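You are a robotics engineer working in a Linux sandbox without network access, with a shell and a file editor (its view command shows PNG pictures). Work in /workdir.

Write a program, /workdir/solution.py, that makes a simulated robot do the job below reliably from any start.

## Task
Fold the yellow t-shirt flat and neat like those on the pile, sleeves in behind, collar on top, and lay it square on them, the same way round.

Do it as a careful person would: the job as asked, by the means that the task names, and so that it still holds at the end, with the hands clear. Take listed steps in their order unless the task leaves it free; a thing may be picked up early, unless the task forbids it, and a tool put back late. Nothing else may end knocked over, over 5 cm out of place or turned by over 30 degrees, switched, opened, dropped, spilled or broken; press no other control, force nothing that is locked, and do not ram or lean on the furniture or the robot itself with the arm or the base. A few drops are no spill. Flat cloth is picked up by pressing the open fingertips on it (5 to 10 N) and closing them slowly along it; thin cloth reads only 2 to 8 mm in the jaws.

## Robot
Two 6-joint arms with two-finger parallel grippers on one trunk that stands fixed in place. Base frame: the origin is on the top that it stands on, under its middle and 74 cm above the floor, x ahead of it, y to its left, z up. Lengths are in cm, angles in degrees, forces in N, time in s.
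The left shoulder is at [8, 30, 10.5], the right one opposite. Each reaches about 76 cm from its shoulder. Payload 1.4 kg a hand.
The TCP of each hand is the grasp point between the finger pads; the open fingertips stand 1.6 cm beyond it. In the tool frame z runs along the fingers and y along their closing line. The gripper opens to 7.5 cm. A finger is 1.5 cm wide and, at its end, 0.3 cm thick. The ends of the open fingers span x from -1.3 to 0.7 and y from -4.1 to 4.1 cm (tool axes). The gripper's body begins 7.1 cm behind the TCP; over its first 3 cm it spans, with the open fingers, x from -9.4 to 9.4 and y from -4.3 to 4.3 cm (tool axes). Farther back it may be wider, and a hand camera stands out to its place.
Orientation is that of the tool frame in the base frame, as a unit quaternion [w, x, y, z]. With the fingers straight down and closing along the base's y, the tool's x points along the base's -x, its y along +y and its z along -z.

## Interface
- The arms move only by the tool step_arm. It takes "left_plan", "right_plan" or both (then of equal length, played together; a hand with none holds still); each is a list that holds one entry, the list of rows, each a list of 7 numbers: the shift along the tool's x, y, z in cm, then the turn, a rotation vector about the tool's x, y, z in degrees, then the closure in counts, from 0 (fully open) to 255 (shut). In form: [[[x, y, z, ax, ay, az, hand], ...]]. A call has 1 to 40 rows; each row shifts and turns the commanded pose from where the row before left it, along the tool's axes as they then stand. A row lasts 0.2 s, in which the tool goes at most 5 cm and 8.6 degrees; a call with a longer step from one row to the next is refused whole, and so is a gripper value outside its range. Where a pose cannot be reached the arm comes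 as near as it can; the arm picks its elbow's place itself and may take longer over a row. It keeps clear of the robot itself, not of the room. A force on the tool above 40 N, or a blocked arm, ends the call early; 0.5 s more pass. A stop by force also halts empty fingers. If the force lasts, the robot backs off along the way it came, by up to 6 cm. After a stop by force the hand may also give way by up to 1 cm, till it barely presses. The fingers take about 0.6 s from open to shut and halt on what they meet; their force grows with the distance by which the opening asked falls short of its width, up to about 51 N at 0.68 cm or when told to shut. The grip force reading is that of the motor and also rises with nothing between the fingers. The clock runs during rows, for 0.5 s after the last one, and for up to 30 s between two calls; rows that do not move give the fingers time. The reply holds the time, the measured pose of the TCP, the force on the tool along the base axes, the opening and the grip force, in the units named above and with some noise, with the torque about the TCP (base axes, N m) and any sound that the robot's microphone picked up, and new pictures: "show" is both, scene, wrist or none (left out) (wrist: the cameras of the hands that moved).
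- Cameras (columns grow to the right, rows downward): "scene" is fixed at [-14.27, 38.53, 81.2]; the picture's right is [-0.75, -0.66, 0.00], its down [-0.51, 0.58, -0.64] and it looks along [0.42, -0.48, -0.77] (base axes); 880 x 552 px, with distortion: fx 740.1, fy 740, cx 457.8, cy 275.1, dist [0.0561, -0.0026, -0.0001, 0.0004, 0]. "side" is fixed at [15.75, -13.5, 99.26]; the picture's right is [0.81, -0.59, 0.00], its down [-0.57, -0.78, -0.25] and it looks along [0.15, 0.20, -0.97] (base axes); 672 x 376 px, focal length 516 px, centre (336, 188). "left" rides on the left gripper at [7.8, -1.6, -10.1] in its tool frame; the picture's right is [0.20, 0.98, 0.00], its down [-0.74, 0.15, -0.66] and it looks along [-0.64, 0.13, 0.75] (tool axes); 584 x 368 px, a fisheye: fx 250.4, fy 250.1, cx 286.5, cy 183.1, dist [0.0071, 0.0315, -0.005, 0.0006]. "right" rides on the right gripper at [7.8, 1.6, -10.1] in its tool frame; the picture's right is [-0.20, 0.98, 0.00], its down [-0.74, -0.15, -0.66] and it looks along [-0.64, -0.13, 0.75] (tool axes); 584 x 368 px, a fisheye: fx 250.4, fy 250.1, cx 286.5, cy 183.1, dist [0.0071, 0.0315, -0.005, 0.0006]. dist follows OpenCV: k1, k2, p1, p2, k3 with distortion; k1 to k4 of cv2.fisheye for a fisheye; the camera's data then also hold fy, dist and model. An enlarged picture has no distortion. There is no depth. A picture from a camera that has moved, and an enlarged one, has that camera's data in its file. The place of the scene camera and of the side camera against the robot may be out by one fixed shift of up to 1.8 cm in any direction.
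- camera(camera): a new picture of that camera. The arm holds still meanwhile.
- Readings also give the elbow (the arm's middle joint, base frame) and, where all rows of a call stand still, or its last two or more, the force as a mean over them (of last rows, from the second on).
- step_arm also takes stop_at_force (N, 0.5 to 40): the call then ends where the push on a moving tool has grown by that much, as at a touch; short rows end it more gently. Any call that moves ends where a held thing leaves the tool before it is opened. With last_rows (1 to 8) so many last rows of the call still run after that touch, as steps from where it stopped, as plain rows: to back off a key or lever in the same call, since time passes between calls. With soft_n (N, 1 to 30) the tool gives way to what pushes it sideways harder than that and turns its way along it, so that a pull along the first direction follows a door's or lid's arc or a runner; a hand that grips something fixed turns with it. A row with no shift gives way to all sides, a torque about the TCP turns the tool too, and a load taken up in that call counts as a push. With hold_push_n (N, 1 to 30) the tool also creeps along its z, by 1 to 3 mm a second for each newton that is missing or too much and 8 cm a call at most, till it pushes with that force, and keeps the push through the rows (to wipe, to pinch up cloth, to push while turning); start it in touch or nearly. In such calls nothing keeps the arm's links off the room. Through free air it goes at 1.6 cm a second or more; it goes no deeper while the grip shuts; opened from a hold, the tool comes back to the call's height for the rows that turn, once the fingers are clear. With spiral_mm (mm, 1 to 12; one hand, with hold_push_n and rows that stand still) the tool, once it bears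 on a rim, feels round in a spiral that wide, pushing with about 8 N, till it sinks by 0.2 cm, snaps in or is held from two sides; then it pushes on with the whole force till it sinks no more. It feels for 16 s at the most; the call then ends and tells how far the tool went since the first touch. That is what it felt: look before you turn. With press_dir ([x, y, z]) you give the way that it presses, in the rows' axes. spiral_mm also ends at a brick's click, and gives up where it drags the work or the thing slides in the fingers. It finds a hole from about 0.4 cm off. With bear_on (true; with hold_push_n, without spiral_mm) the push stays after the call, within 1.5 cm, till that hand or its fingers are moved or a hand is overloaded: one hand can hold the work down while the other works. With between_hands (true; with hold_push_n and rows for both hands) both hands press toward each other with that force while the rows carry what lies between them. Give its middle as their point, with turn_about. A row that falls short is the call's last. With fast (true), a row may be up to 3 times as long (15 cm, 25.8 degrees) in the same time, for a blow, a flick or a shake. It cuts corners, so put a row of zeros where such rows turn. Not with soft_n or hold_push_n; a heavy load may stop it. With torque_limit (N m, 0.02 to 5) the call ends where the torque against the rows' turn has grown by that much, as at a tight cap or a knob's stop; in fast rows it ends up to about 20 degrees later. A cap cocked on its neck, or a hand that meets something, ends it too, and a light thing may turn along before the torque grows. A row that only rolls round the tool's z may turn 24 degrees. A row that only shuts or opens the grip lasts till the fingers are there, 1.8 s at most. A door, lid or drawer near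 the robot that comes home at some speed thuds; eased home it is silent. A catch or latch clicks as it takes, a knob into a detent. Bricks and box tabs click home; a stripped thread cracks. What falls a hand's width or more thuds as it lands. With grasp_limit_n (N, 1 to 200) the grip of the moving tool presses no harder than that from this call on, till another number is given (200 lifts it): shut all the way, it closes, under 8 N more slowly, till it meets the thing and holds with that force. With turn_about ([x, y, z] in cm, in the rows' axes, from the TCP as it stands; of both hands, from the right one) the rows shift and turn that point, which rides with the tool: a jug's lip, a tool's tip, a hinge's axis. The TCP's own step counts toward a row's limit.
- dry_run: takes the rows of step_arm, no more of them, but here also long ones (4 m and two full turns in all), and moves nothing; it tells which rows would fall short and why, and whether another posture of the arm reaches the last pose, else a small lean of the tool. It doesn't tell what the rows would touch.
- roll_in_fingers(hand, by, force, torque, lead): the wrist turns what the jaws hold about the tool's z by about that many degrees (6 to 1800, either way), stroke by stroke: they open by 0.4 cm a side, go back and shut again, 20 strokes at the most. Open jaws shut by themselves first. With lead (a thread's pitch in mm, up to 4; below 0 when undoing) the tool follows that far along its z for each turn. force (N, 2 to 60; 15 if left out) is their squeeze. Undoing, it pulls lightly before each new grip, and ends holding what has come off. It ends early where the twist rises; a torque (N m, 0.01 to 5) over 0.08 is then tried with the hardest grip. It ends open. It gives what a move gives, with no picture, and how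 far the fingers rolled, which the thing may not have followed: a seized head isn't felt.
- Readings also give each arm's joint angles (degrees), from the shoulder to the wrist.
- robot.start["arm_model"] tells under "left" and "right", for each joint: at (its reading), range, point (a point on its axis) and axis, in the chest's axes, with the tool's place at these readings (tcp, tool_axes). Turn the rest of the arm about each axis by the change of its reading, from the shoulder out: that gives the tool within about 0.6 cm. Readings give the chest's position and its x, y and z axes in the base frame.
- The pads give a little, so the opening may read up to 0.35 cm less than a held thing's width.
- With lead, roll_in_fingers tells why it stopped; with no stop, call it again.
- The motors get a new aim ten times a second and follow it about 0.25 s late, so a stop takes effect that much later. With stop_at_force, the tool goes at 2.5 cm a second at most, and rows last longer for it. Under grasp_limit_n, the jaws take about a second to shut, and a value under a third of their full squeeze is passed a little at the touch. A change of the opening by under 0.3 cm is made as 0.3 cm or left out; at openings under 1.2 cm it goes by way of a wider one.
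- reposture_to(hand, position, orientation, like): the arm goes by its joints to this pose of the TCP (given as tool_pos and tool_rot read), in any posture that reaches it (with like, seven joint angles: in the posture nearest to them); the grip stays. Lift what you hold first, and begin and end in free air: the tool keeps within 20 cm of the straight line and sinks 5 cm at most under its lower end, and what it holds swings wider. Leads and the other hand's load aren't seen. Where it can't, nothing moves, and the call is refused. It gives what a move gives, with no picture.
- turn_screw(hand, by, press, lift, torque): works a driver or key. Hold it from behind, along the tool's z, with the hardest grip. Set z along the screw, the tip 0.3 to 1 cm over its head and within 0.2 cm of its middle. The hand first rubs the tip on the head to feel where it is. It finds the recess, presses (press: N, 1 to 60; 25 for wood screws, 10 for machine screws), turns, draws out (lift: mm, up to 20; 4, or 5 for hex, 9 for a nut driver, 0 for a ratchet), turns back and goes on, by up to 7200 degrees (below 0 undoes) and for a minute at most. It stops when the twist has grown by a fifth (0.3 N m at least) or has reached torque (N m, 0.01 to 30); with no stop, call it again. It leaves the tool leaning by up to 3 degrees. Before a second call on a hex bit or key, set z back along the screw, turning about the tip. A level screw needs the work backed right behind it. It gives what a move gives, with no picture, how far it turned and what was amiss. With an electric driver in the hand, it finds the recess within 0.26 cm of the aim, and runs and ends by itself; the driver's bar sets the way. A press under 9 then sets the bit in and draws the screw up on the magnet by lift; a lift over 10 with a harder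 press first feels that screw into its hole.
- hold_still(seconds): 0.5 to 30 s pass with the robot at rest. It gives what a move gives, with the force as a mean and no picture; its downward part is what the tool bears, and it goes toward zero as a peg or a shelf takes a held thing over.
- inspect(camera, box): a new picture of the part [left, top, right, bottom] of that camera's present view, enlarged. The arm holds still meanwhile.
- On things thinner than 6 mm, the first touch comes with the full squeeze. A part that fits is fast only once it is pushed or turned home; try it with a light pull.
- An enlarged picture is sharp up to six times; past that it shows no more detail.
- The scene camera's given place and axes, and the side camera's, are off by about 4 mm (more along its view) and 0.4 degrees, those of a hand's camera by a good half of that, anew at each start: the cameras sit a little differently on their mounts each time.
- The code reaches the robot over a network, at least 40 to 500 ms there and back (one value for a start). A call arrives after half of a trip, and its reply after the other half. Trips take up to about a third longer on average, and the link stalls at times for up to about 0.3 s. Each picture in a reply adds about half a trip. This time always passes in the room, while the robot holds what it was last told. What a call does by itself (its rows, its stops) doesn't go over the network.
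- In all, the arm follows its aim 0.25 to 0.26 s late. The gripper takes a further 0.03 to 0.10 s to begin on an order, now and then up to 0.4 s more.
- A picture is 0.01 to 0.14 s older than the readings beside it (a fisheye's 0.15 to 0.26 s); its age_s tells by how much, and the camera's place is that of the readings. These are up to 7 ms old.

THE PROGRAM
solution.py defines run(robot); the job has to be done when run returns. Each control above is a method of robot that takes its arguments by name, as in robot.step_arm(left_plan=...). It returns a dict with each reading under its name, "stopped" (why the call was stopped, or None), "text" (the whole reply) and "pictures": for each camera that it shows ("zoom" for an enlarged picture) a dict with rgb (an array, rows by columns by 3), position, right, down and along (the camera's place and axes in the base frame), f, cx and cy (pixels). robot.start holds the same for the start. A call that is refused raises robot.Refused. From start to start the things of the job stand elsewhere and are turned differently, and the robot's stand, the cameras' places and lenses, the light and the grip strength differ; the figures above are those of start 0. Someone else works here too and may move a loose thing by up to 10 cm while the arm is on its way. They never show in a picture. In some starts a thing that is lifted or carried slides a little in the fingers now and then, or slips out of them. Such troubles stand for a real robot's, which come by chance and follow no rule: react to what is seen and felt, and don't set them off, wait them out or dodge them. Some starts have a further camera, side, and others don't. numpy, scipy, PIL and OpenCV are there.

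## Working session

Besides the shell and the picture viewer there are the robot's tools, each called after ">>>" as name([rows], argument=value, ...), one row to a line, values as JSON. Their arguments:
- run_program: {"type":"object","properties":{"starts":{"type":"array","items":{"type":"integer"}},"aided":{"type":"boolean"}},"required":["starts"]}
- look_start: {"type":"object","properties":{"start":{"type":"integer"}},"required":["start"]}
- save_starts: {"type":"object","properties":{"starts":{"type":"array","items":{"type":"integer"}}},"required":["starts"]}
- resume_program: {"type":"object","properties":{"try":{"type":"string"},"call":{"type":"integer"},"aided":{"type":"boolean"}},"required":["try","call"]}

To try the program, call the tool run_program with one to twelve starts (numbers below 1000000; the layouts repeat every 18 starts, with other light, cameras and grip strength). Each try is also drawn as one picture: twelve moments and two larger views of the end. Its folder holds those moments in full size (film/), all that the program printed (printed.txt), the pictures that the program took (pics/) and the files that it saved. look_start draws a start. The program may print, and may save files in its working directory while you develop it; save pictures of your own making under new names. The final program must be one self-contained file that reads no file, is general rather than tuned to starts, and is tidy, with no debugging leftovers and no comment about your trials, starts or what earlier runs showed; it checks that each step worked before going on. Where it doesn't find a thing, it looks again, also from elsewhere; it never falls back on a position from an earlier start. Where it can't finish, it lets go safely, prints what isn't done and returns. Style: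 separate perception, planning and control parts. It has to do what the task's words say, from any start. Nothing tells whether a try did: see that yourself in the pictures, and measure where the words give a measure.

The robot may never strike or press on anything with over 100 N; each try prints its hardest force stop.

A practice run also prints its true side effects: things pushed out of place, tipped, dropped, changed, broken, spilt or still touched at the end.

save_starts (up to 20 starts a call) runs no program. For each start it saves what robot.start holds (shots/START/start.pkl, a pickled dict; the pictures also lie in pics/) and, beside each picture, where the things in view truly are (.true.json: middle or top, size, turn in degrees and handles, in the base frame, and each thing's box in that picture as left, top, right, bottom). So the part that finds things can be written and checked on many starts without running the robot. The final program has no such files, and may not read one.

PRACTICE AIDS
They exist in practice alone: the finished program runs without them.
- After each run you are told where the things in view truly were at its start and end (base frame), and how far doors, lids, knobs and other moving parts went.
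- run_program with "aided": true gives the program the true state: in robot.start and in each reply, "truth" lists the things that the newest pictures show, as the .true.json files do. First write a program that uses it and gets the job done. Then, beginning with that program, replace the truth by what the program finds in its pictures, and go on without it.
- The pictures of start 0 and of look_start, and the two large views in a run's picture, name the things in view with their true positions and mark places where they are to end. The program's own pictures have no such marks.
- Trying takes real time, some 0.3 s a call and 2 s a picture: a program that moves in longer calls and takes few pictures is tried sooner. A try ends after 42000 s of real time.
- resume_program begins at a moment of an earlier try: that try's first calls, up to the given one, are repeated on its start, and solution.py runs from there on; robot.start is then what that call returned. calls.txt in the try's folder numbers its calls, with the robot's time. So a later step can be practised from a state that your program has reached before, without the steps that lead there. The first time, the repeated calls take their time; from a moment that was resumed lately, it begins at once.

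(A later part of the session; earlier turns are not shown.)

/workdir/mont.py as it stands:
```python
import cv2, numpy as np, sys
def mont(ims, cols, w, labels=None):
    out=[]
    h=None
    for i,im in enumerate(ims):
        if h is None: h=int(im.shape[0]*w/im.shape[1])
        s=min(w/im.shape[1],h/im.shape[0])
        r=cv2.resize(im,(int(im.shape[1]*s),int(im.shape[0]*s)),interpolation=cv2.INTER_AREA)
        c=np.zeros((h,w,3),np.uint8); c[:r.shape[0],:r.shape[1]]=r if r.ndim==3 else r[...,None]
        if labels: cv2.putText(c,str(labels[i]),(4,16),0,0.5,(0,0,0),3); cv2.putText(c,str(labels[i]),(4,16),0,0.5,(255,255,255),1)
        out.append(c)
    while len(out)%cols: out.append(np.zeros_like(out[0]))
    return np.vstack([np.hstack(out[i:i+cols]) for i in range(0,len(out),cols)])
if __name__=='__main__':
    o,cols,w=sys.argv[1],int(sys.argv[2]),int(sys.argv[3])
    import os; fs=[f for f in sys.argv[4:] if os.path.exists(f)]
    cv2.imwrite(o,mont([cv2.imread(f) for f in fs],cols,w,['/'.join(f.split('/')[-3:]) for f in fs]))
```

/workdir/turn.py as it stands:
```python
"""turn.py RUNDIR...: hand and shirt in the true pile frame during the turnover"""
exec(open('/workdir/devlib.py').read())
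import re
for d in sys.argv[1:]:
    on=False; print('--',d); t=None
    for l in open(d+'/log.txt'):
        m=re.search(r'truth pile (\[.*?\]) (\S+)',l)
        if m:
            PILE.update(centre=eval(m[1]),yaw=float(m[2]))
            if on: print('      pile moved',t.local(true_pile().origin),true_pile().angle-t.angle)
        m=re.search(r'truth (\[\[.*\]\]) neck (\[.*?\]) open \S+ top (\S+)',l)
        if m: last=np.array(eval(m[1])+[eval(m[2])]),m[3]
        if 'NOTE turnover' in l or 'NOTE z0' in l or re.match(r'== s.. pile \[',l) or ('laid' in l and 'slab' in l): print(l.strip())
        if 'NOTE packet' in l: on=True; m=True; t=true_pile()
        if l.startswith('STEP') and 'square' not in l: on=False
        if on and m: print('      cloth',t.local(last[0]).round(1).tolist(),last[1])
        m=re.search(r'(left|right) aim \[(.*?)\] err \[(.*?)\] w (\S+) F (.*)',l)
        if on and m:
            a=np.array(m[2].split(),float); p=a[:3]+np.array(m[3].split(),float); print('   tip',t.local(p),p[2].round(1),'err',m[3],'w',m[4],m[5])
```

View /workdir/tmp/a.jpg

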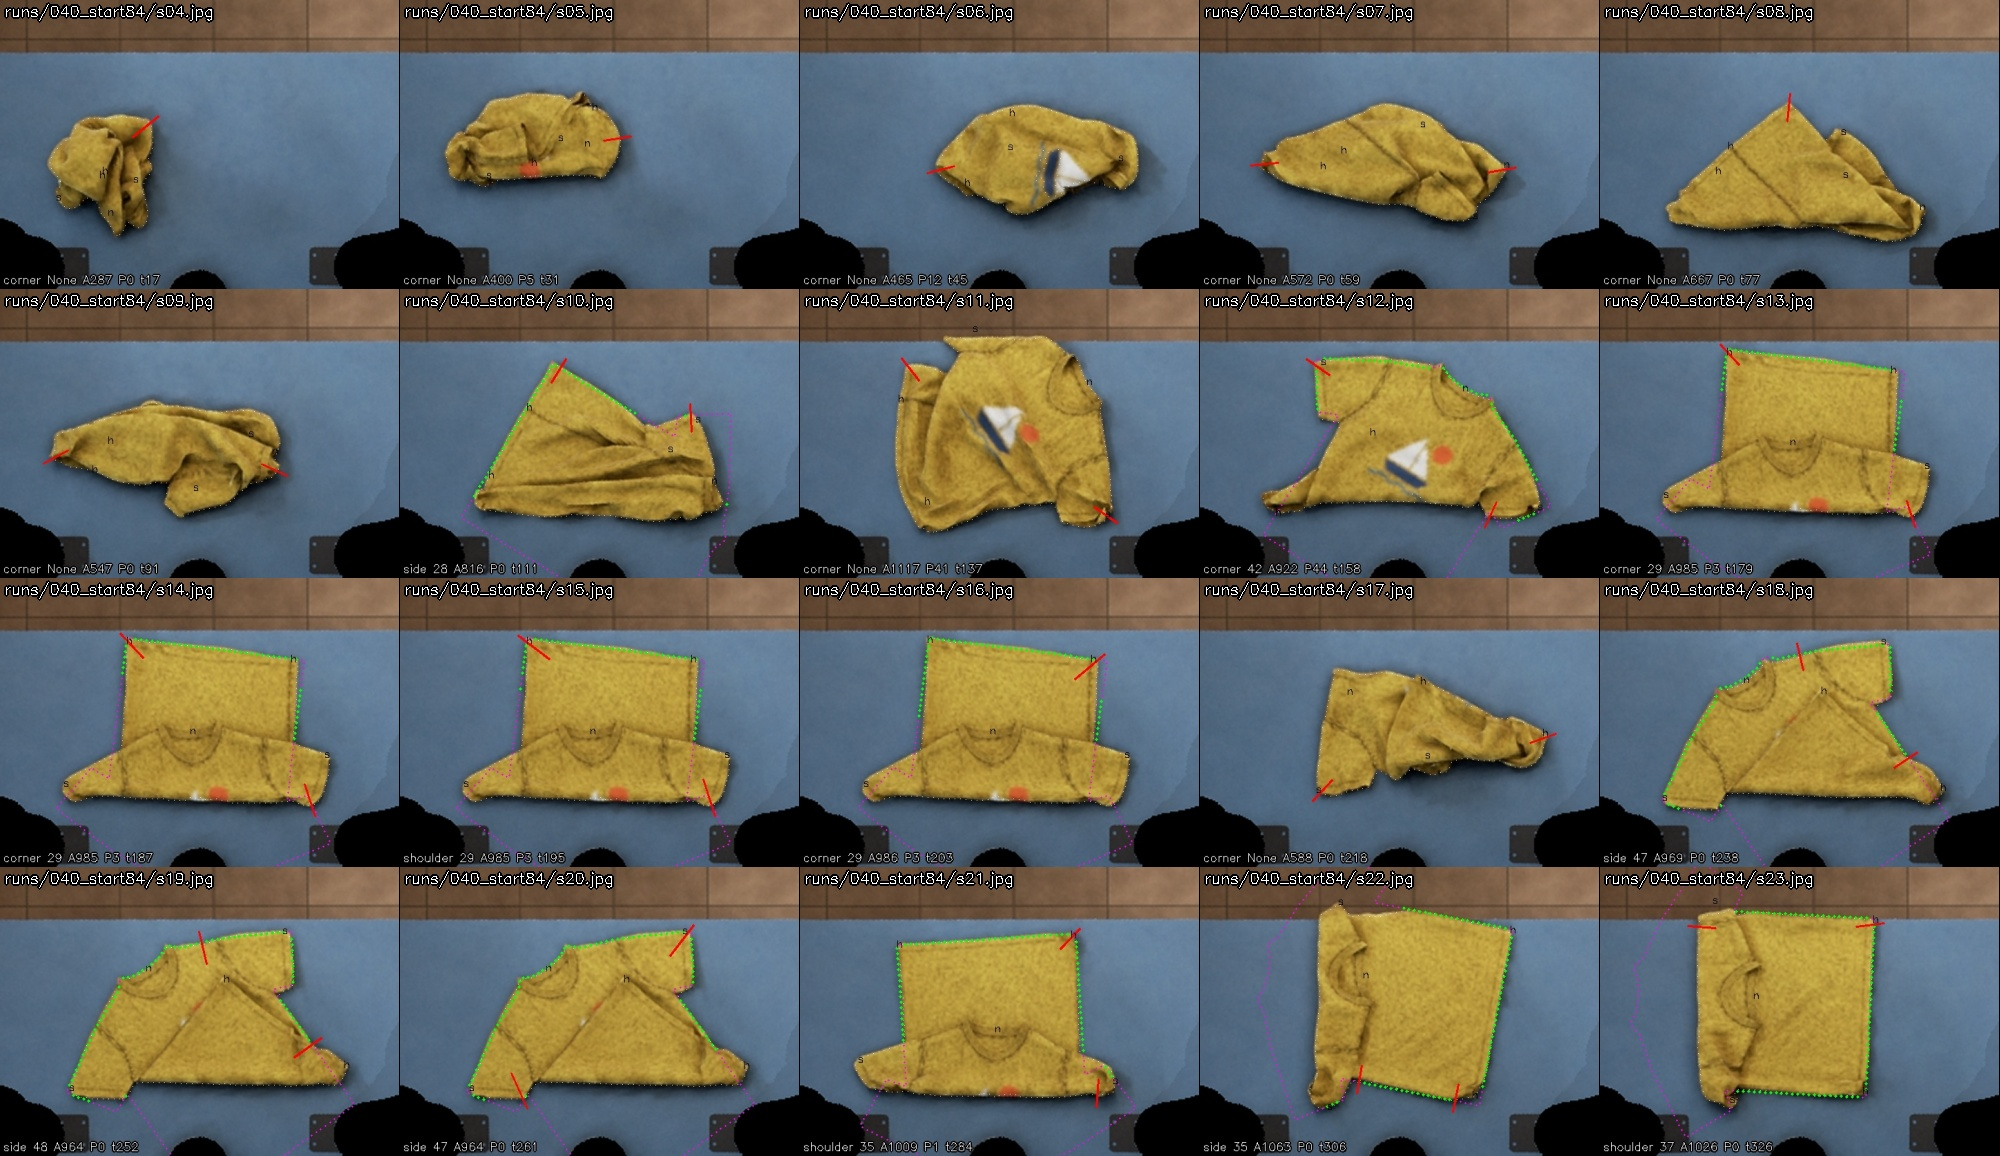

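View /workdir/tmp/b.jpg

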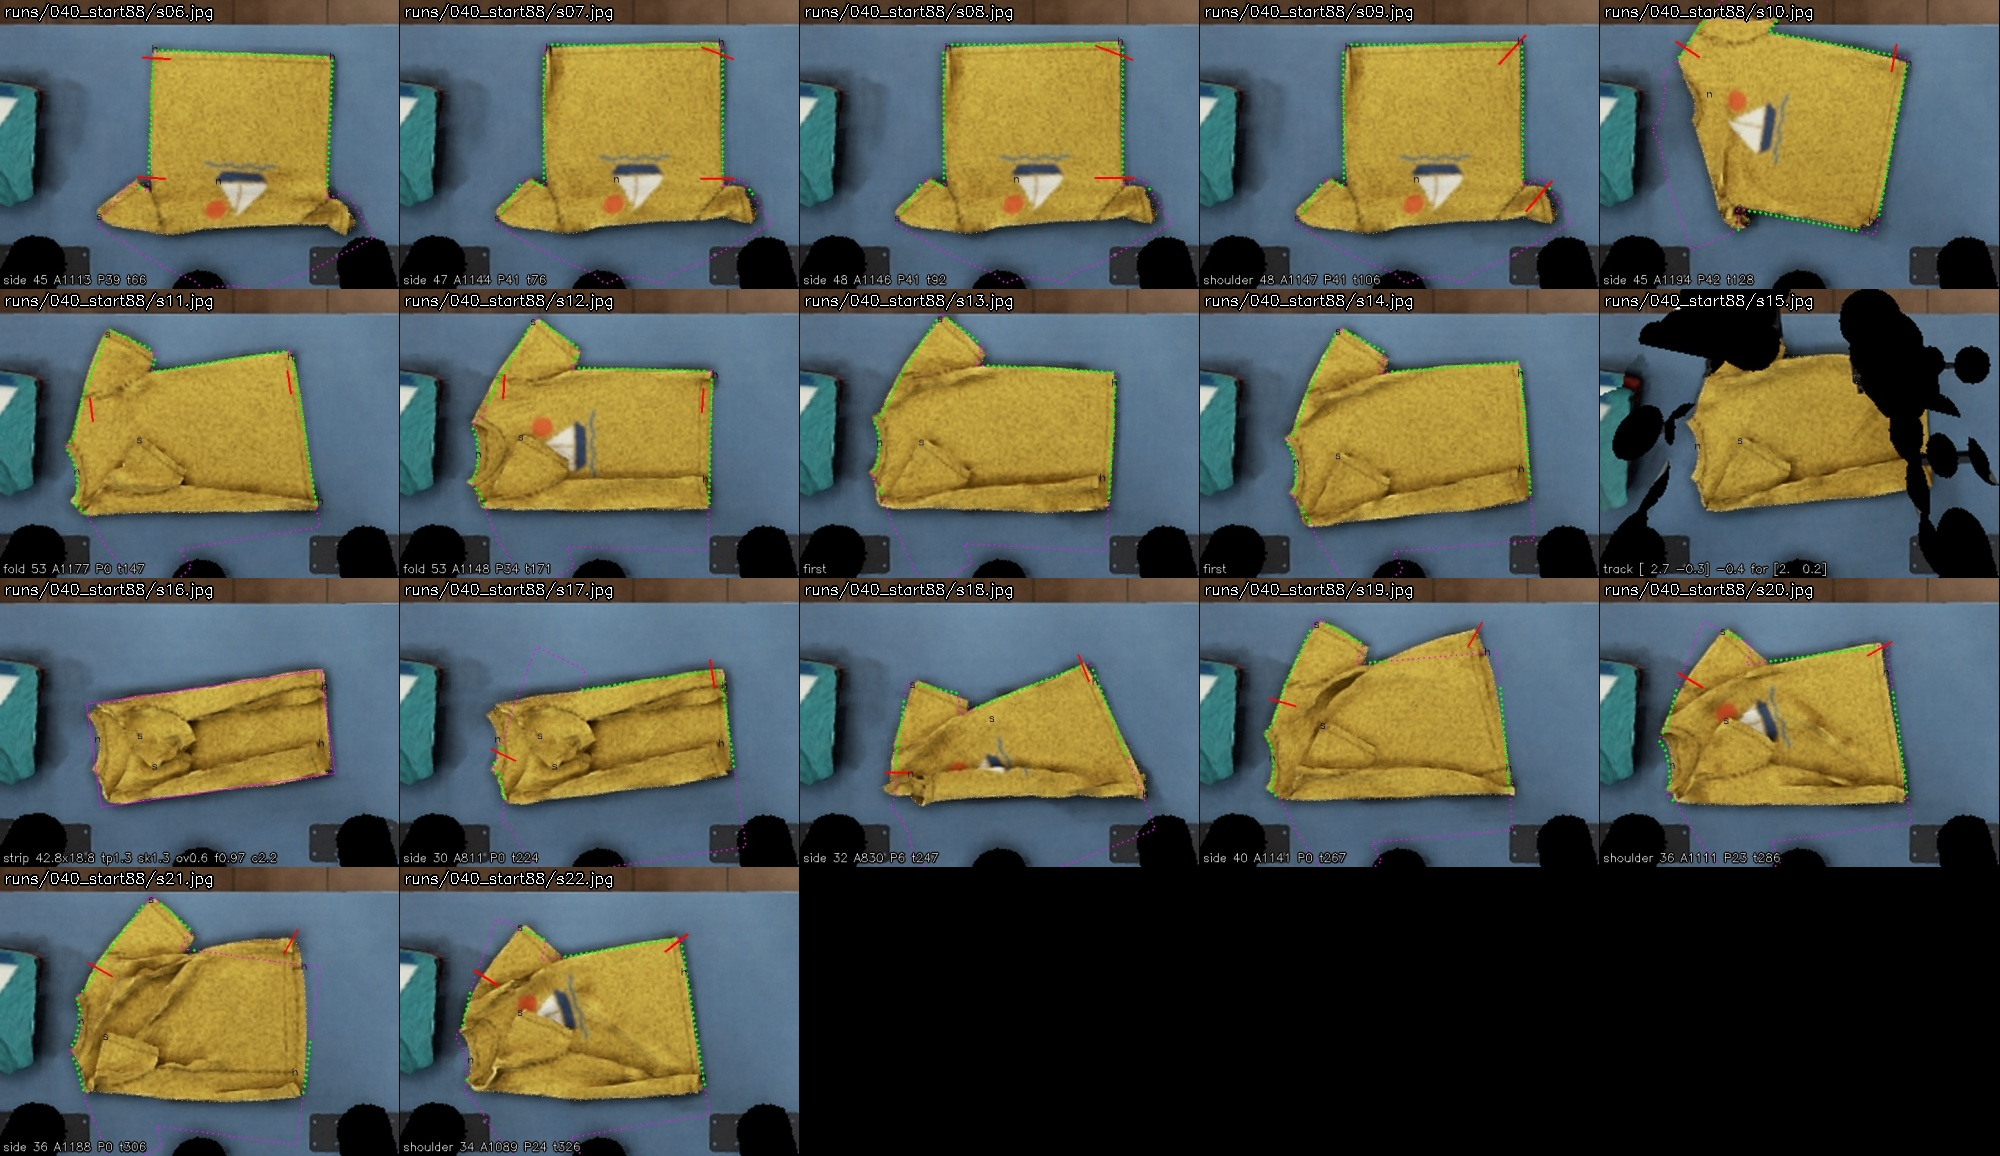

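```bash
cd /workdir && cat troubles.py | head -30; for p in "84 183.8" "84 248.8" "84 257.5" "88 72.8" "88 87.8" "99 84.0" "99 356.7" "77 77.4" "77 137.8" "81 78.8" "81 156.5" "76 316"; do set -- $p; echo "--- $p"; grep -v -E "truth|picture" runs/040_start$1/log.txt | grep -B3 -A2 "^t=$2" | cut -c1-170; done
```

```text
"""troubles.py RUN [pattern]: list troubles, montage of the sketches before"""
import sys,glob,re,cv2
from mont import mont
ims=[];L=[]
for d in sorted(glob.glob(f'runs/{sys.argv[1]}_start*')):
    ls=[l.rstrip() for l in open(d+'/log.txt') if 'truth' not in l]
    for i,l in enumerate(ls):
        if l.startswith('TROUBLE') and (len(sys.argv)<3 or re.search(sys.argv[2],l)):
            s=max(j for j in range(i) if ls[j].startswith('==')); t=max(j for j in range(i) if ls[j].startswith('t='))
            n=sum(x.startswith('t=') for x in ls[s:i])
            print(d.split('start')[1],ls[s][3:13],'call',n,l[8:75]); 
            for x in ls[t+1:i]: print('    ',re.sub(r'\s+',' ',x)[:120])
            ims.append(cv2.imread(f'{d}/{ls[s][3:6]}.jpg')); L.append(d.split('start')[1]+' '+ls[s][3:6]+' '+l[8:50])
if ims: cv2.imwrite('tmp/a.jpg',mont(ims,5 if len(ims)>12 else 4,380 if len(ims)>12 else 440,L),[1,88])
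--- 84 183.8
t=182.7 rows 7 sim 3.4 real 2 
    left aim [ 42.3  12.7   2.5 -46.6   0.   -0.    5. ] err [-0.7 -0.2  0.9] w 4.92 F [-0.5, 0.4, 0.4]
    right aim [ 13.5 -20.1   2.5 108.    4.6 -14.3   5. ] err [ 0.1 -0.8  0.9] w 4.88 F [0.9, 1.0, 1.0]
t=183.8 rows 7 sim 1.1 real 3  right hand out of reach, approached as far as the arm can: row 1 (row 1: the arm would meet the robot's body; short by 1.4 cm and 0.0 degre
    left aim [ 42.3  12.7   3.  -46.6   0.   -0.    0. ] err [-0.2 -0.4 -1.5] w 4.92 F [-0.4, 0.7, 1.3]
    right aim [ 13.5 -20.1   3.  108.    4.6 -14.3   0. ] err [ 0.2 -0.1 -0.3] w 4.88 F [1.7, -0.5, 1.9]
--- 84 248.8
t=241.7 rows 7 sim 3.4 real 3 
    left aim [ 39.9  -0.1   2.5 -77.9   1.6  -7.3   5. ] err [-0.2  0.5 -0.3] w 4.92 F [0.4, -0.4, 1.2]
    right aim [ 21.2 -19.2   2.5  34.4  -6.2  -4.2   5. ] err [-0.7 -0.7  0.3] w 4.84 F [0.1, 0.1, 0.2]
t=248.8 rows 7 sim 7.1 real 135 
    left aim [ 39.9  -0.1   3.  -77.9   1.6  -7.3   0. ] err [ 0.6 -0.3 -0.8] w 0.0 F [-4.1, 2.8, -0.2]
    right aim [ 21.2 -19.2   3.   34.4  -6.2  -4.2   0. ] err [-0.3  0.1 -0.9] w 0.64 F [0.6, 1.0, -1.7]
--- 84 257.5
t=256.1 rows 8 sim 3.7 real 6 
    left aim [ 39.5  -0.5   2.5 -76.7   0.   -0.    6. ] err [ 0.3  0.3 -0.8] w 6.02 F [-3.7, 2.1, -0.7]
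    right aim [ 21.4 -19.6   2.5  35.6   0.    0.    6. ] err [-0.4 -0.4 -0.1] w 5.96 F [3.2, 1.2, 1.0]
t=257.5 rows 7 sim 1.4 real 13 stopped in row 3 (left hand): the force on the tool passed its limit at 50 N (the readings are from after the stop); the commanded pose is 
    left aim [ 39.5  -0.5   3.  -76.7   0.   -0.    0. ] err [ 0.2  0.3 -2.2] w 6.02 F [-3.2, 4.2, -0.6]
    right aim [ 21.4 -19.6   3.   35.6   0.    0.    0. ] err [-0.6 -0.5 -2.1] w 5.96 F [0.3, 0.1, -1.3]
--- 88 72.8
t=69.9 rows 8 sim 4.1 real 2 
    left aim [22.   8.8  2.5 -2.5 37.5 -1.6  5. ] err [-0.2  0.3  0.3] w 4.84 F [-0.6, -0.4, 0.8]
    right aim [43.7  7.9  2.5 -2.5 22.5 -1.   5. ] err [-0.3  0.   1.4] w 4.91 F [-0.8, -2.1, 0.0]
t=72.8 rows 7 sim 2.9 real 54 
    left aim [22.   8.8  3.  -2.5 37.5 -1.6  0. ] err [ 0.4 -0.1 -0.3] w 0.0 F [0.0, 0.0, -2.0]
    right aim [43.7  7.9  3.  -2.5 22.5 -1.   0. ] err [-0.  -0.  -1.2] w 0.2 F [-0.3, -2.2, -1.5]
--- 88 87.8
t=84.2 rows 12 sim 3.4 real 8  right hand out of reach, approached as far as the arm can: row 12 (row 12: the arm would meet the robot's body; short by 1.8 cm and 4.0 deg
    left aim [ 44.5 -21.3   2.5 -20.1  42.3 -15.5   6. ] err [ 0.2  0.  -0.2] w 5.85 F [-4.1, 6.4, 0.9]
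    right aim [ 21.9 -21.2   2.5  -0.1  45.   -0.1   6. ] err [0.  0.  1.7] w 5.85 F [1.2, 0.0, 1.0]
t=87.8 rows 12 sim 3.6 real 49  right hand out of reach, approached as far as the arm can: row 12 (row 12: the arm would meet the robot's body; short by 1.7 cm and 4.0 de
    left aim [ 44.5 -21.3   2.5 -20.1  42.3 -15.5   6. ] err [ 0.5 -0.4  0. ] w 5.85 F [-2.9, 6.3, -0.1]
    right aim [ 21.9 -21.2   2.5  -0.1  45.   -0.1   6. ] err [0.2 0.  1.7] w 5.85 F [1.1, 0.2, 1.0]
--- 99 84.0
t=82.9 rows 7 sim 4.0 real 4 
    left aim [  12.4   17.7    2.5 -118.1   -0.    -0.     5. ] err [-0.2  0.9  0.5] w 5.1 F [0.9, 0.1, 0.3]
    right aim [ 45.9 -12.1   2.5  70.4  15.1  42.4   5. ] err [-1.  -0.4  0.1] w 4.89 F [-0.8, 0.2, 0.3]
t=84.0 rows 7 sim 1.1 real 17  left hand out of reach, approached as far as the arm can: row 1 (row 1: the arm would meet the robot's body; short by 0.9 cm and 0.0 degree
    left aim [  12.4   17.7    3.  -118.1   -0.    -0.     0. ] err [ 0.1 -0.1 -0.7] w 5.1 F [-0.8, -0.8, 0.3]
    right aim [ 45.9 -12.1   3.   70.4  15.1  42.4   0. ] err [-0.  -0.1 -2. ] w 4.89 F [0.4, 0.1, 1.5]
--- 99 356.7
t=353.7 rows 9 sim 4.2 real 2 
    left aim [31.3 17.4  2.5 18.2 -5.8 -1.4  5.2] err [-1.7  0.2  0.5] w 5.07 F [2.1, 0.0, 0.4]
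    right aim [18.5 14.4  2.5 18.2 35.1  8.1  5.2] err [-1.3 -0.2  0.7] w 5.1 F [-0.2, 0.0, 0.1]
t=356.7 rows 7 sim 3.0 real 29 
    left aim [31.3 17.4  3.  18.2 -5.8 -1.4  0. ] err [-0.5 -0.  -0.6] w 0.26 F [0.8, -0.1, -1.5]
    right aim [18.5 14.4  3.  18.2 35.1  8.1  0. ] err [-1.1  0.3 -0.5] w 0.0 F [-0.4, -2.1, -1.1]
--- 77 77.4
t=76.0 rows 7 sim 3.4 real 104 
    left aim [20.3 16.2  3.  -1.3 30.  -0.7  0. ] err [ 0.5 -0.6 -0.3] w 0.5 F [0.9, -0.2, -1.0]
    right aim [43.9 15.7  3.  -1.3 45.  -1.   0. ] err [ 0.2  0.3 -0.2] w 0.29 F [0.0, -0.5, 0.3]
t=77.4 rows 8 sim 1.4 real 40  left hand out of reach, approached as far as the arm can: row 3 (row 3: the arm would meet the other arm; short by 4.0 cm and 12.0 degrees)
    left aim [ 33.   13.3  41.  -90.    0.    0.    0. ] err [-10.    1.7 -26.6] w 0.5 F [-1.6, -0.4, -1.1]
    right aim [ 33.  -13.3  41.  -90.    0.    0.    0. ] err [  9.6  27.2 -25.9] w 0.27 F [1.6, 2.3, 1.3]
--- 77 137.8
t=136.4 rows 8 sim 3.3 real 36 
    left aim [43.4  2.8  2.5 44.2  0.   0.   5. ] err [-1.7  0.3 -0.5] w 4.86 F [-0.8, 1.2, 1.4]
    right aim [ 37.2 -19.    2.5  74.2   2.    7.2   5. ] err [-1.8 -0.5 -0.1] w 4.83 F [0.5, -0.2, 1.6]
t=137.8 rows 7 sim 1.4 real 18 stopped in row 3 (right hand): the force on the tool passed its limit at 40 N (the readings are from after the stop); the commanded pose is
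    left aim [43.4  2.8  3.  44.2  0.   0.   0. ] err [-1.9  0.2 -2.4] w 4.86 F [-4.2, 2.4, -0.4]
    right aim [ 37.2 -19.    3.   74.2   2.    7.2   0. ] err [-1.9 -0.5 -2.7] w 4.83 F [0.2, 0.4, 3.7]
--- 81 78.8
t=71.9 rows 9 sim 3.3 real 4 
    left aim [ 15.8 -18.2   2.5 -72.7  11.1 -35.8   5. ] err [-1.1  1.2 -0.3] w 4.83 F [0.9, 0.4, -0.5]
    right aim [ 48.6 -15.5   2.5  43.5  32.6  31.    5. ] err [-1.1 -0.2 -0. ] w 4.9 F [0.0, 0.0, 0.3]
t=78.8 rows 7 sim 6.9 real 169 
    left aim [ 15.8 -18.2   3.  -72.7  11.1 -35.8   0. ] err [ 0.7 -0.3 -1.1] w 0.46 F [0.7, -1.2, -0.9]
    right aim [ 48.6 -15.5   3.   43.5  32.6  31.    0. ] err [ 0.   0.2 -0.9] w 0.0 F [-0.3, 0.3, -1.4]
--- 81 156.5
t=155.1 rows 7 sim 2.9 real 2 
    left aim [ 37.   19.1   2.5 -94.3  -0.   -0.    5. ] err [-0.7  0.6  0.2] w 5.12 F [-0.9, -0.6, -0.3]
    right aim [ 42.2 -10.    2.5  85.7   0.    0.    4.6] err [-0.4 -0.2  0.7] w 4.49 F [-0.6, -0.1, 0.4]
t=156.5 rows 7 sim 1.4 real 9 stopped in row 3 (right hand): the force on the tool passed its limit at 41 N (the readings are from after the stop); the commanded pose is 
    left aim [ 37.   19.1   3.  -94.3  -0.   -0.    0. ] err [-0.3  0.3 -3. ] w 5.12 F [-1.0, -0.1, 3.5]
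    right aim [ 42.2 -10.    3.   85.7   0.    0.    0. ] err [-0.2  0.1 -2.7] w 4.49 F [-0.1, 0.2, 2.5]
--- 76 316
t=314.7 rows 5 sim 2.5 real 1 
    left aim [14.1 19.6  2.5 34.6  0.   0.   5. ] err [-1.   1.1  0.3] w 4.9 F [-0.9, 0.1, 0.4]
    right aim [42.5 -9.   2.5 87.   0.   0.   5. ] err [-0.8  0.1  1. ] w 4.99 F [-0.7, -1.4, 1.0]
t=316.2 rows 7 sim 1.5 real 9 stopped in row 3 (right hand): the force on the tool passed its limit at 41 N (the readings are from after the stop); the commanded pose is 
    left aim [14.1 19.6  3.  34.6  0.   0.   0. ] err [-0.3  0.3 -2.5] w 4.9 F [1.1, 1.1, 3.5]
    right aim [42.5 -9.   3.  87.   0.   0.   0. ] err [-0.5  0.2 -2.7] w 4.99 F [-0.8, 1.0, 4.0]
```

```bash
cd /workdir && python turn.py runs/040_start79 runs/040_start99 runs/040_start77 runs/040_start75| grep -vE "w 7\.[45]" | cut -c1-130 | uniq -w 30; python mont.py tmp/a.jpg 5 400 runs/040_start{79,99,77,75,83}/h0[1-5].jpg
```

```text
-- runs/040_start79
== s02 pile [-0.5  0.9] 3.4 []
== s18 pile [-0.5  0.9] 3.0 []
NOTE turnover (1, 45, 0, np.float64(18.0))
      cloth [[22.8, -13.4], [23.7, -25.1], [28.1, -14.9], [27.9, -21.9], [19.7, -19.4]] 4.0
NOTE z0 0.1950578262791905
   tip [ 31.3 -22.6] 1.9 err  0.3  0.4 -0.1 w 0.78 [0.0, 3.1, -0.1]
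      cloth [[22.7, -12.8], [24.4, -22.6], [28.1, -14.2], [28.2, -20.8], [20.0, -19.1]] 5.9
   tip [ 9.9 -7.7] 10.9 err  0.7  0.3 -0.1 w 0.74 [1.9, 0.3, -0.2]
      cloth [[12.9, -9.2], [4.7, -10.4], [11.8, -10.9], [8.3, -10.1], [9.8, -11.5]] 15.8
   tip [10.8  4.2] 6.2 err -0.2 -0.6  0.1 w 0.74 [-0.4, -3.3, 0.3]
      pile moved [-0.4  0.7] 3.0
      cloth [[10.5, -8.5], [3.8, 3.9], [10.9, -4.5], [8.9, 0.5], [5.7, -6.9]] 12.1
      cloth [[10.6, -8.6], [3.8, 3.9], [10.9, -4.5], [8.9, 0.5], [5.7, -6.9]] 12.2
   tip [10.6 13.8] 12.3 err  0.4 -0.1 -0.7 w 2.96 [-1.0, -2.5, -0.9]
      cloth [[10.4, -8.6], [4.1, 5.2], [10.7, -4.4], [8.9, 0.8], [4.7, -5.1]] 10.8
slab [ 4.3 55.7] 334.9 laid [ 0.7 -0.3] -3 P34 22.4x19.8 tp2.4 sk-2.0 ov1.4 f0.87 c-0.8
-- runs/040_start99
== s02 pile [1.3 0.5] -0.2 []
== s28 pile [1.1 0.5] 1.5 []
NOTE turnover (-1, 45, 10, np.float64(-19.5))
      cloth [[-14.8, -17.7], [-14.2, -26.9], [-9.2, -16.7], [-9.9, -25.9], [-18.7, -23.2]] 4.6
NOTE z0 0.39801330526361706
   tip [ -5.9 -23.8] 2.0 err -0.4 -0.7  0.  w 0.86 [-0.7, -1.8, 0.2]
      cloth [[-14.4, -15.9], [-14.1, -24.4], [-8.8, -14.9], [-9.9, -23.3], [-18.3, -21.3]] 5.7
   tip [ 15.  -10.2] 11.0 err  0.2 -0.2  0.  w 0.81 [1.8, -0.8, 1.2]
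      cloth [[6.4, -12.8], [6.8, -9.5], [11.4, -13.5], [11.2, -10.3], [5.0, -10.0]] 16.0
      cloth [[6.5, -12.8], [6.7, -9.6], [11.5, -13.5], [11.2, -10.3], [5.0, -10.0]] 16.0
   tip [13.   4.2] 6.6 err -0.3  0.2  0.3 w 0.78 [-0.7, 4.6, 0.0]
      cloth [[4.2, -3.4], [4.3, 4.2], [10.0, -4.6], [8.6, 3.5], [2.4, -3.2]] 12.4
   tip [11.2 13.4] 12.6 err -0.3 -0.  -0.4 w 3.04 [-0.3, -1.0, -0.5]
      cloth [[4.1, -3.5], [4.3, 5.9], [10.0, -4.8], [8.5, 3.5], [2.1, -2.4]] 9.0
slab [ 18.9 -54.5] 185.5 laid [-0.9 -0. ] -1 P33 23.3x20.8 tp-0.8 sk3.0 ov1.5 f0.87 c-2.8
-- runs/040_start77
== s02 pile [-1.9  1.6] 4.1 []
== s30 pile [-2.1  1.7] 4.4 []
NOTE turnover (1, 45, -10, np.float64(7.5))
      cloth [[11.5, -14.5], [11.9, -25.4], [16.9, -15.8], [17.2, -24.5], [8.7, -18.7]] 4.0
NOTE z0 -0.013554781129922311
   tip [ 19.1 -21.9] 2.4 err 0.2 0.4 0.4 w 0.88 [-1.5, 2.2, 0.3]
      cloth [[11.0, -12.6], [12.0, -23.4], [16.5, -13.6], [17.4, -21.8], [8.6, -16.9]] 6.1
   tip [  9.  -11.4] 10.7 err -0.1  0.1  0.4 w 0.8 [-1.3, -2.1, -2.1]
      cloth [[3.4, -11.7], [3.4, -14.2], [8.6, -13.7], [8.3, -12.1], [0.3, -14.0]] 15.3
   tip [8.7 5.1] 7.1 err -0.1 -0.4  1.  w 0.78 [-0.6, -5.2, -0.5]
      cloth [[3.3, -4.5], [3.2, 2.7], [8.5, -3.3], [8.5, 4.3], [0.3, -2.3]] 11.7
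   tip [ 9.6 14.6] 12.8 err  0.  -0.  -0.2 w 3.02 [-0.3, 0.2, -0.4]
      cloth [[3.3, -4.5], [2.7, 7.2], [8.5, -3.4], [8.6, 5.8], [0.2, -2.4]] 8.1
slab [ 4.1 59.3] 359.6 laid [-1.   0.8] 3 P34 22.2x19.5 tp-3.3 sk-0.7 ov0.8 f0.91 c-2.8
-- runs/040_start75
== s02 pile [-0.   1.1] 5.0 []
== s03 pile [0.1 1.1] 5.3 []
== s18 pile [-0.   1.1] 5.1 []
== s19 pile [0.1 1. ] 5.5 []
NOTE turnover (1, 45, 20, np.float64(-3.0))
      cloth [[2.4, -17.4], [2.9, -26.6], [7.2, -15.7], [7.2, -23.8], [-0.5, -21.9]] 3.6
NOTE z0 0.3834372086548055
   tip [ 11.1 -23.4] 2.3 err -0.3  0.3  0.3 w 0.81 [-3.8, 2.6, 0.1]
      cloth [[2.7, -17.8], [4.2, -26.1], [7.4, -15.8], [7.7, -23.3], [0.2, -22.3]] 6.2
   tip [ 13.6 -10.9] 9.4 err -0.6  0.7 -0.9 w 0.76 [0.9, -0.3, -2.4]
      cloth [[4.6, -11.8], [6.6, -12.7], [9.2, -14.0], [9.9, -11.2], [2.6, -12.8]] 14.8
      cloth [[4.5, -12.3], [6.4, -13.1], [9.2, -14.2], [9.8, -11.7], [2.6, -13.4]] 14.8
   tip [11.9  4.7] 6.7 err  0.3 -0.3  0.4 w 0.76 [0.0, -5.6, 0.0]
      pile moved [0.  0.1] 0.0
      cloth [[3.8, -2.8], [4.0, 5.1], [9.0, -3.5], [8.4, 3.5], [1.1, 0.7]] 12.4
      cloth [[3.7, -2.8], [4.1, 5.2], [8.9, -3.5], [8.4, 3.6], [1.1, 0.8]] 12.4
   tip [ 7.7 13.2] 12.7 err  0.3 -0.4 -0.3 w 2.97 [-0.1, -0.7, -1.1]
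      cloth [[3.7, -2.8], [3.7, 7.5], [8.9, -3.5], [8.2, 3.8], [1.1, 0.8]] 8.6
slab [14.  49.5] 28.8 laid [-0.7  1.5] -2 P11 22.8x21.8 tp0.5 sk-1.0 ov0.7 f0.83 c0.2
```

View /workdir/tmp/a.jpg

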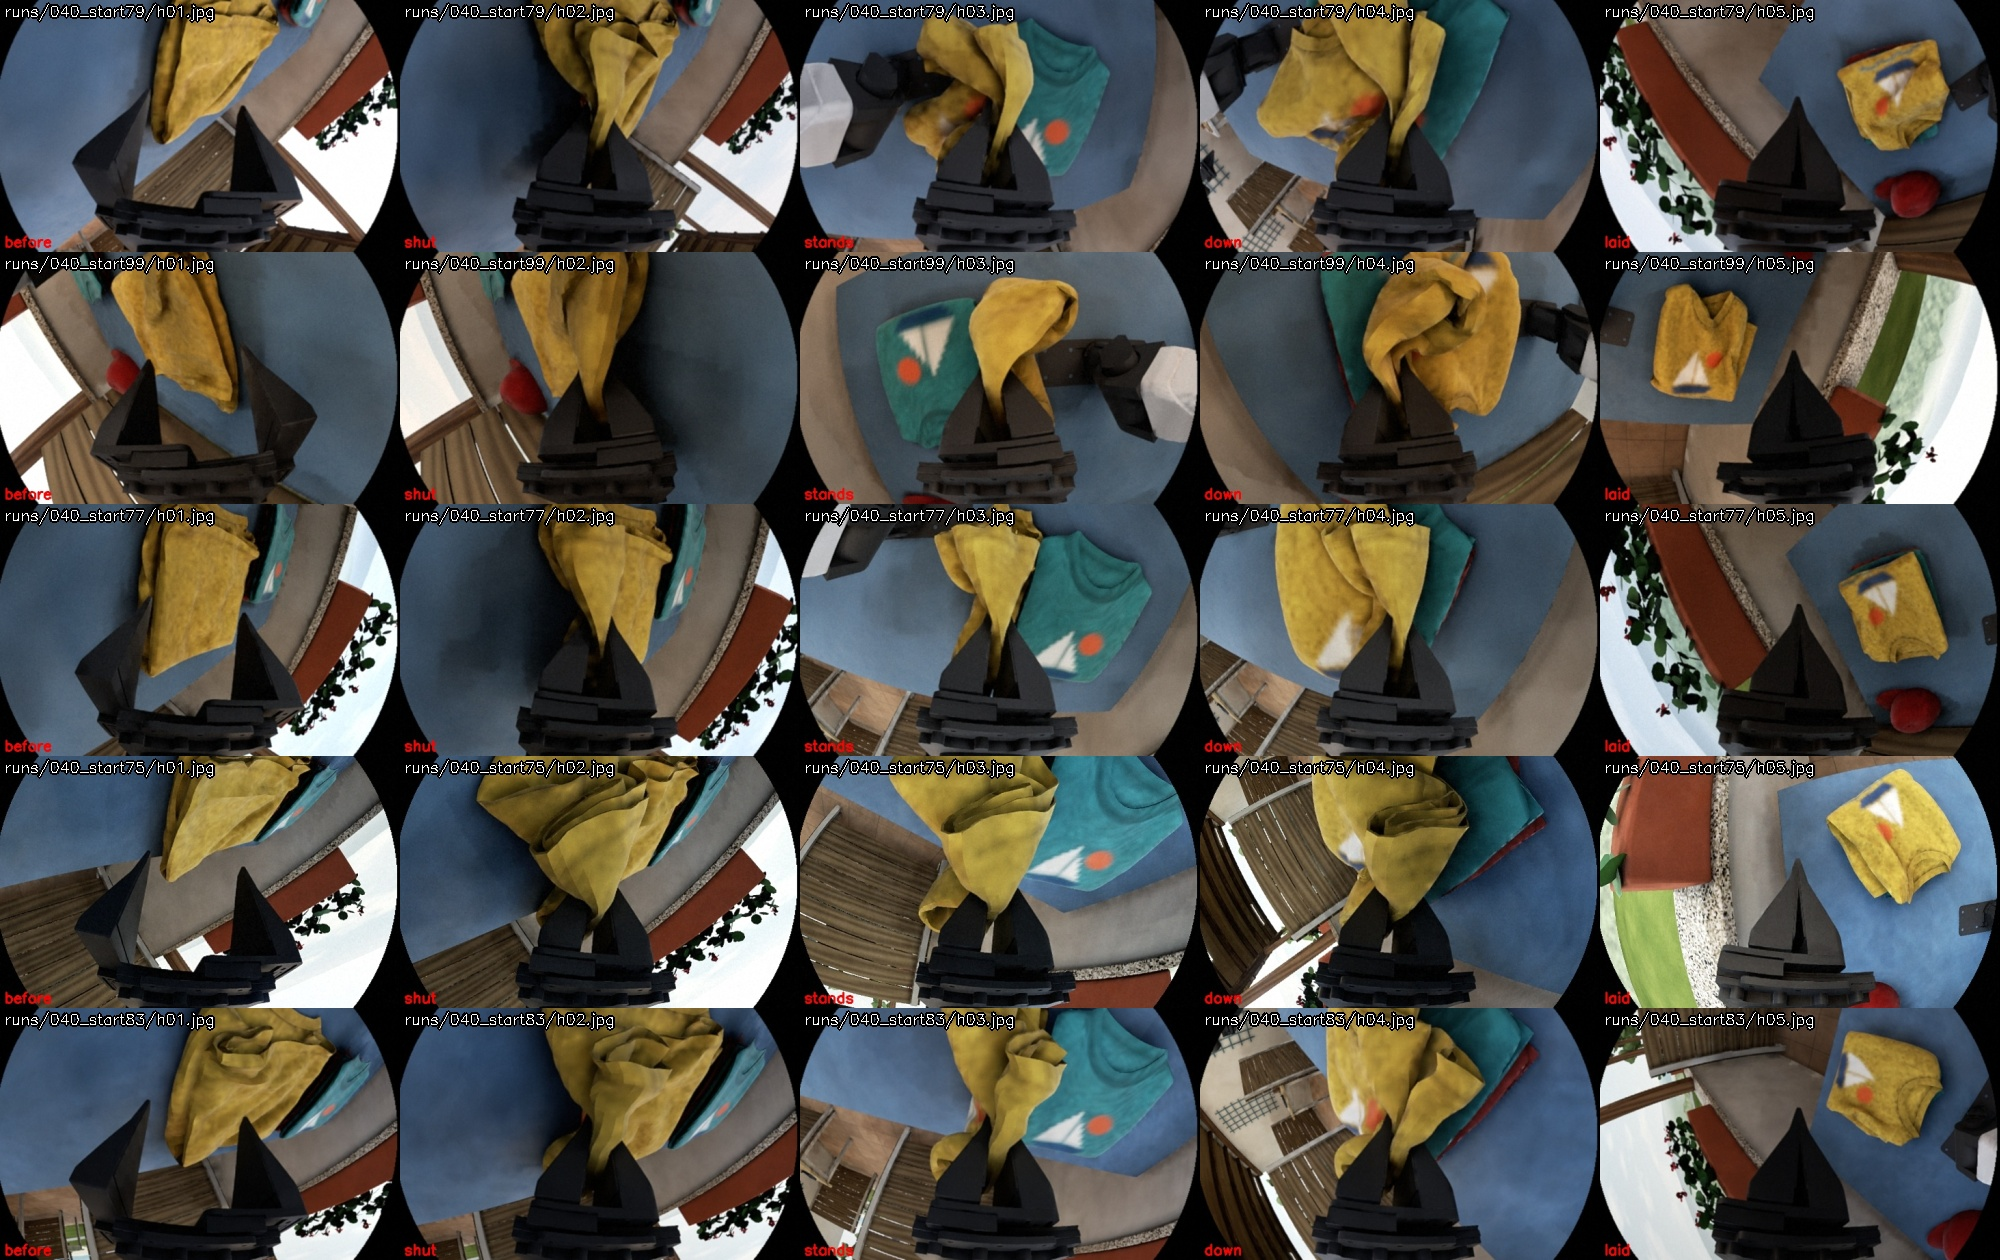

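```bash
cd /workdir && ls -t exp | head; grep -ln "6.8" exp/*.py runs/0[23]*/solution.py | head -20; ls runs | tr '\n' ' '
```

```text
first.py
set.py
page.py
hang.py
resume.py
cal.py
a.py
lib.py
base.py
runs/036_start47/solution.py
003_start1 005_start1000 005_start14 005_start15 005_start2 005_start20 005_start21 005_start3 005_start5 005_start5003 005_start6 005_start77777 005_start8 006_start1000 006_start14 006_start15 006_start2 006_start20 006_start21 006_start3 006_start5 006_start5003 006_start6 006_start77777 006_start8 007_start0 007_start1 007_start2 007_start3 007_start4 007_start5 007_start6 007_start7 008_start0 008_start1 008_start10 008_start11 008_start15 008_start2 008_start3 008_start4 008_start5 008_start6 008_start8 008_start9 009_start18 009_start19 009_start20 009_start21 009_start22 009_start23 009_start24 009_start25 009_start26 009_start27 009_start28 009_start29 010_start18 010_start19 010_start20 010_start21 010_start22 010_start23 010_start24 010_start25 010_start26 010_start27 010_start28 010_start29 011_start26 012_start26 013_start26 014_start26 015_start26 016_start26 017_start30 017_start31 017_start32 017_start33 017_start34 017_start35 017_start36 017_start37 017_start38 017_start39 017_start40 017_start41 018_start26 019_start26 020_start26 021_start26 022_start26 023_start26 024_start26 025_start26 026_start26 027_start26 028_start26 029_start26 030_start30 030_start32 030_start35 030_start41 031_start42 031_start43 031_start44 031_start45 031_start46 031_start47 031_start48 031_start49 031_start50 031_start51 031_start52 031_start53 032_start47 033_start47 034_start47 035_start47 036_start47 037_start47 038_start47 039_start54 039_start55 039_start56 039_start61 039_start63 039_start67 040_start72 040_start74 040_start75 040_start76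 040_start77 040_start79 040_start81 040_start83 040_start84 040_start85 040_start88 040_start99 
```

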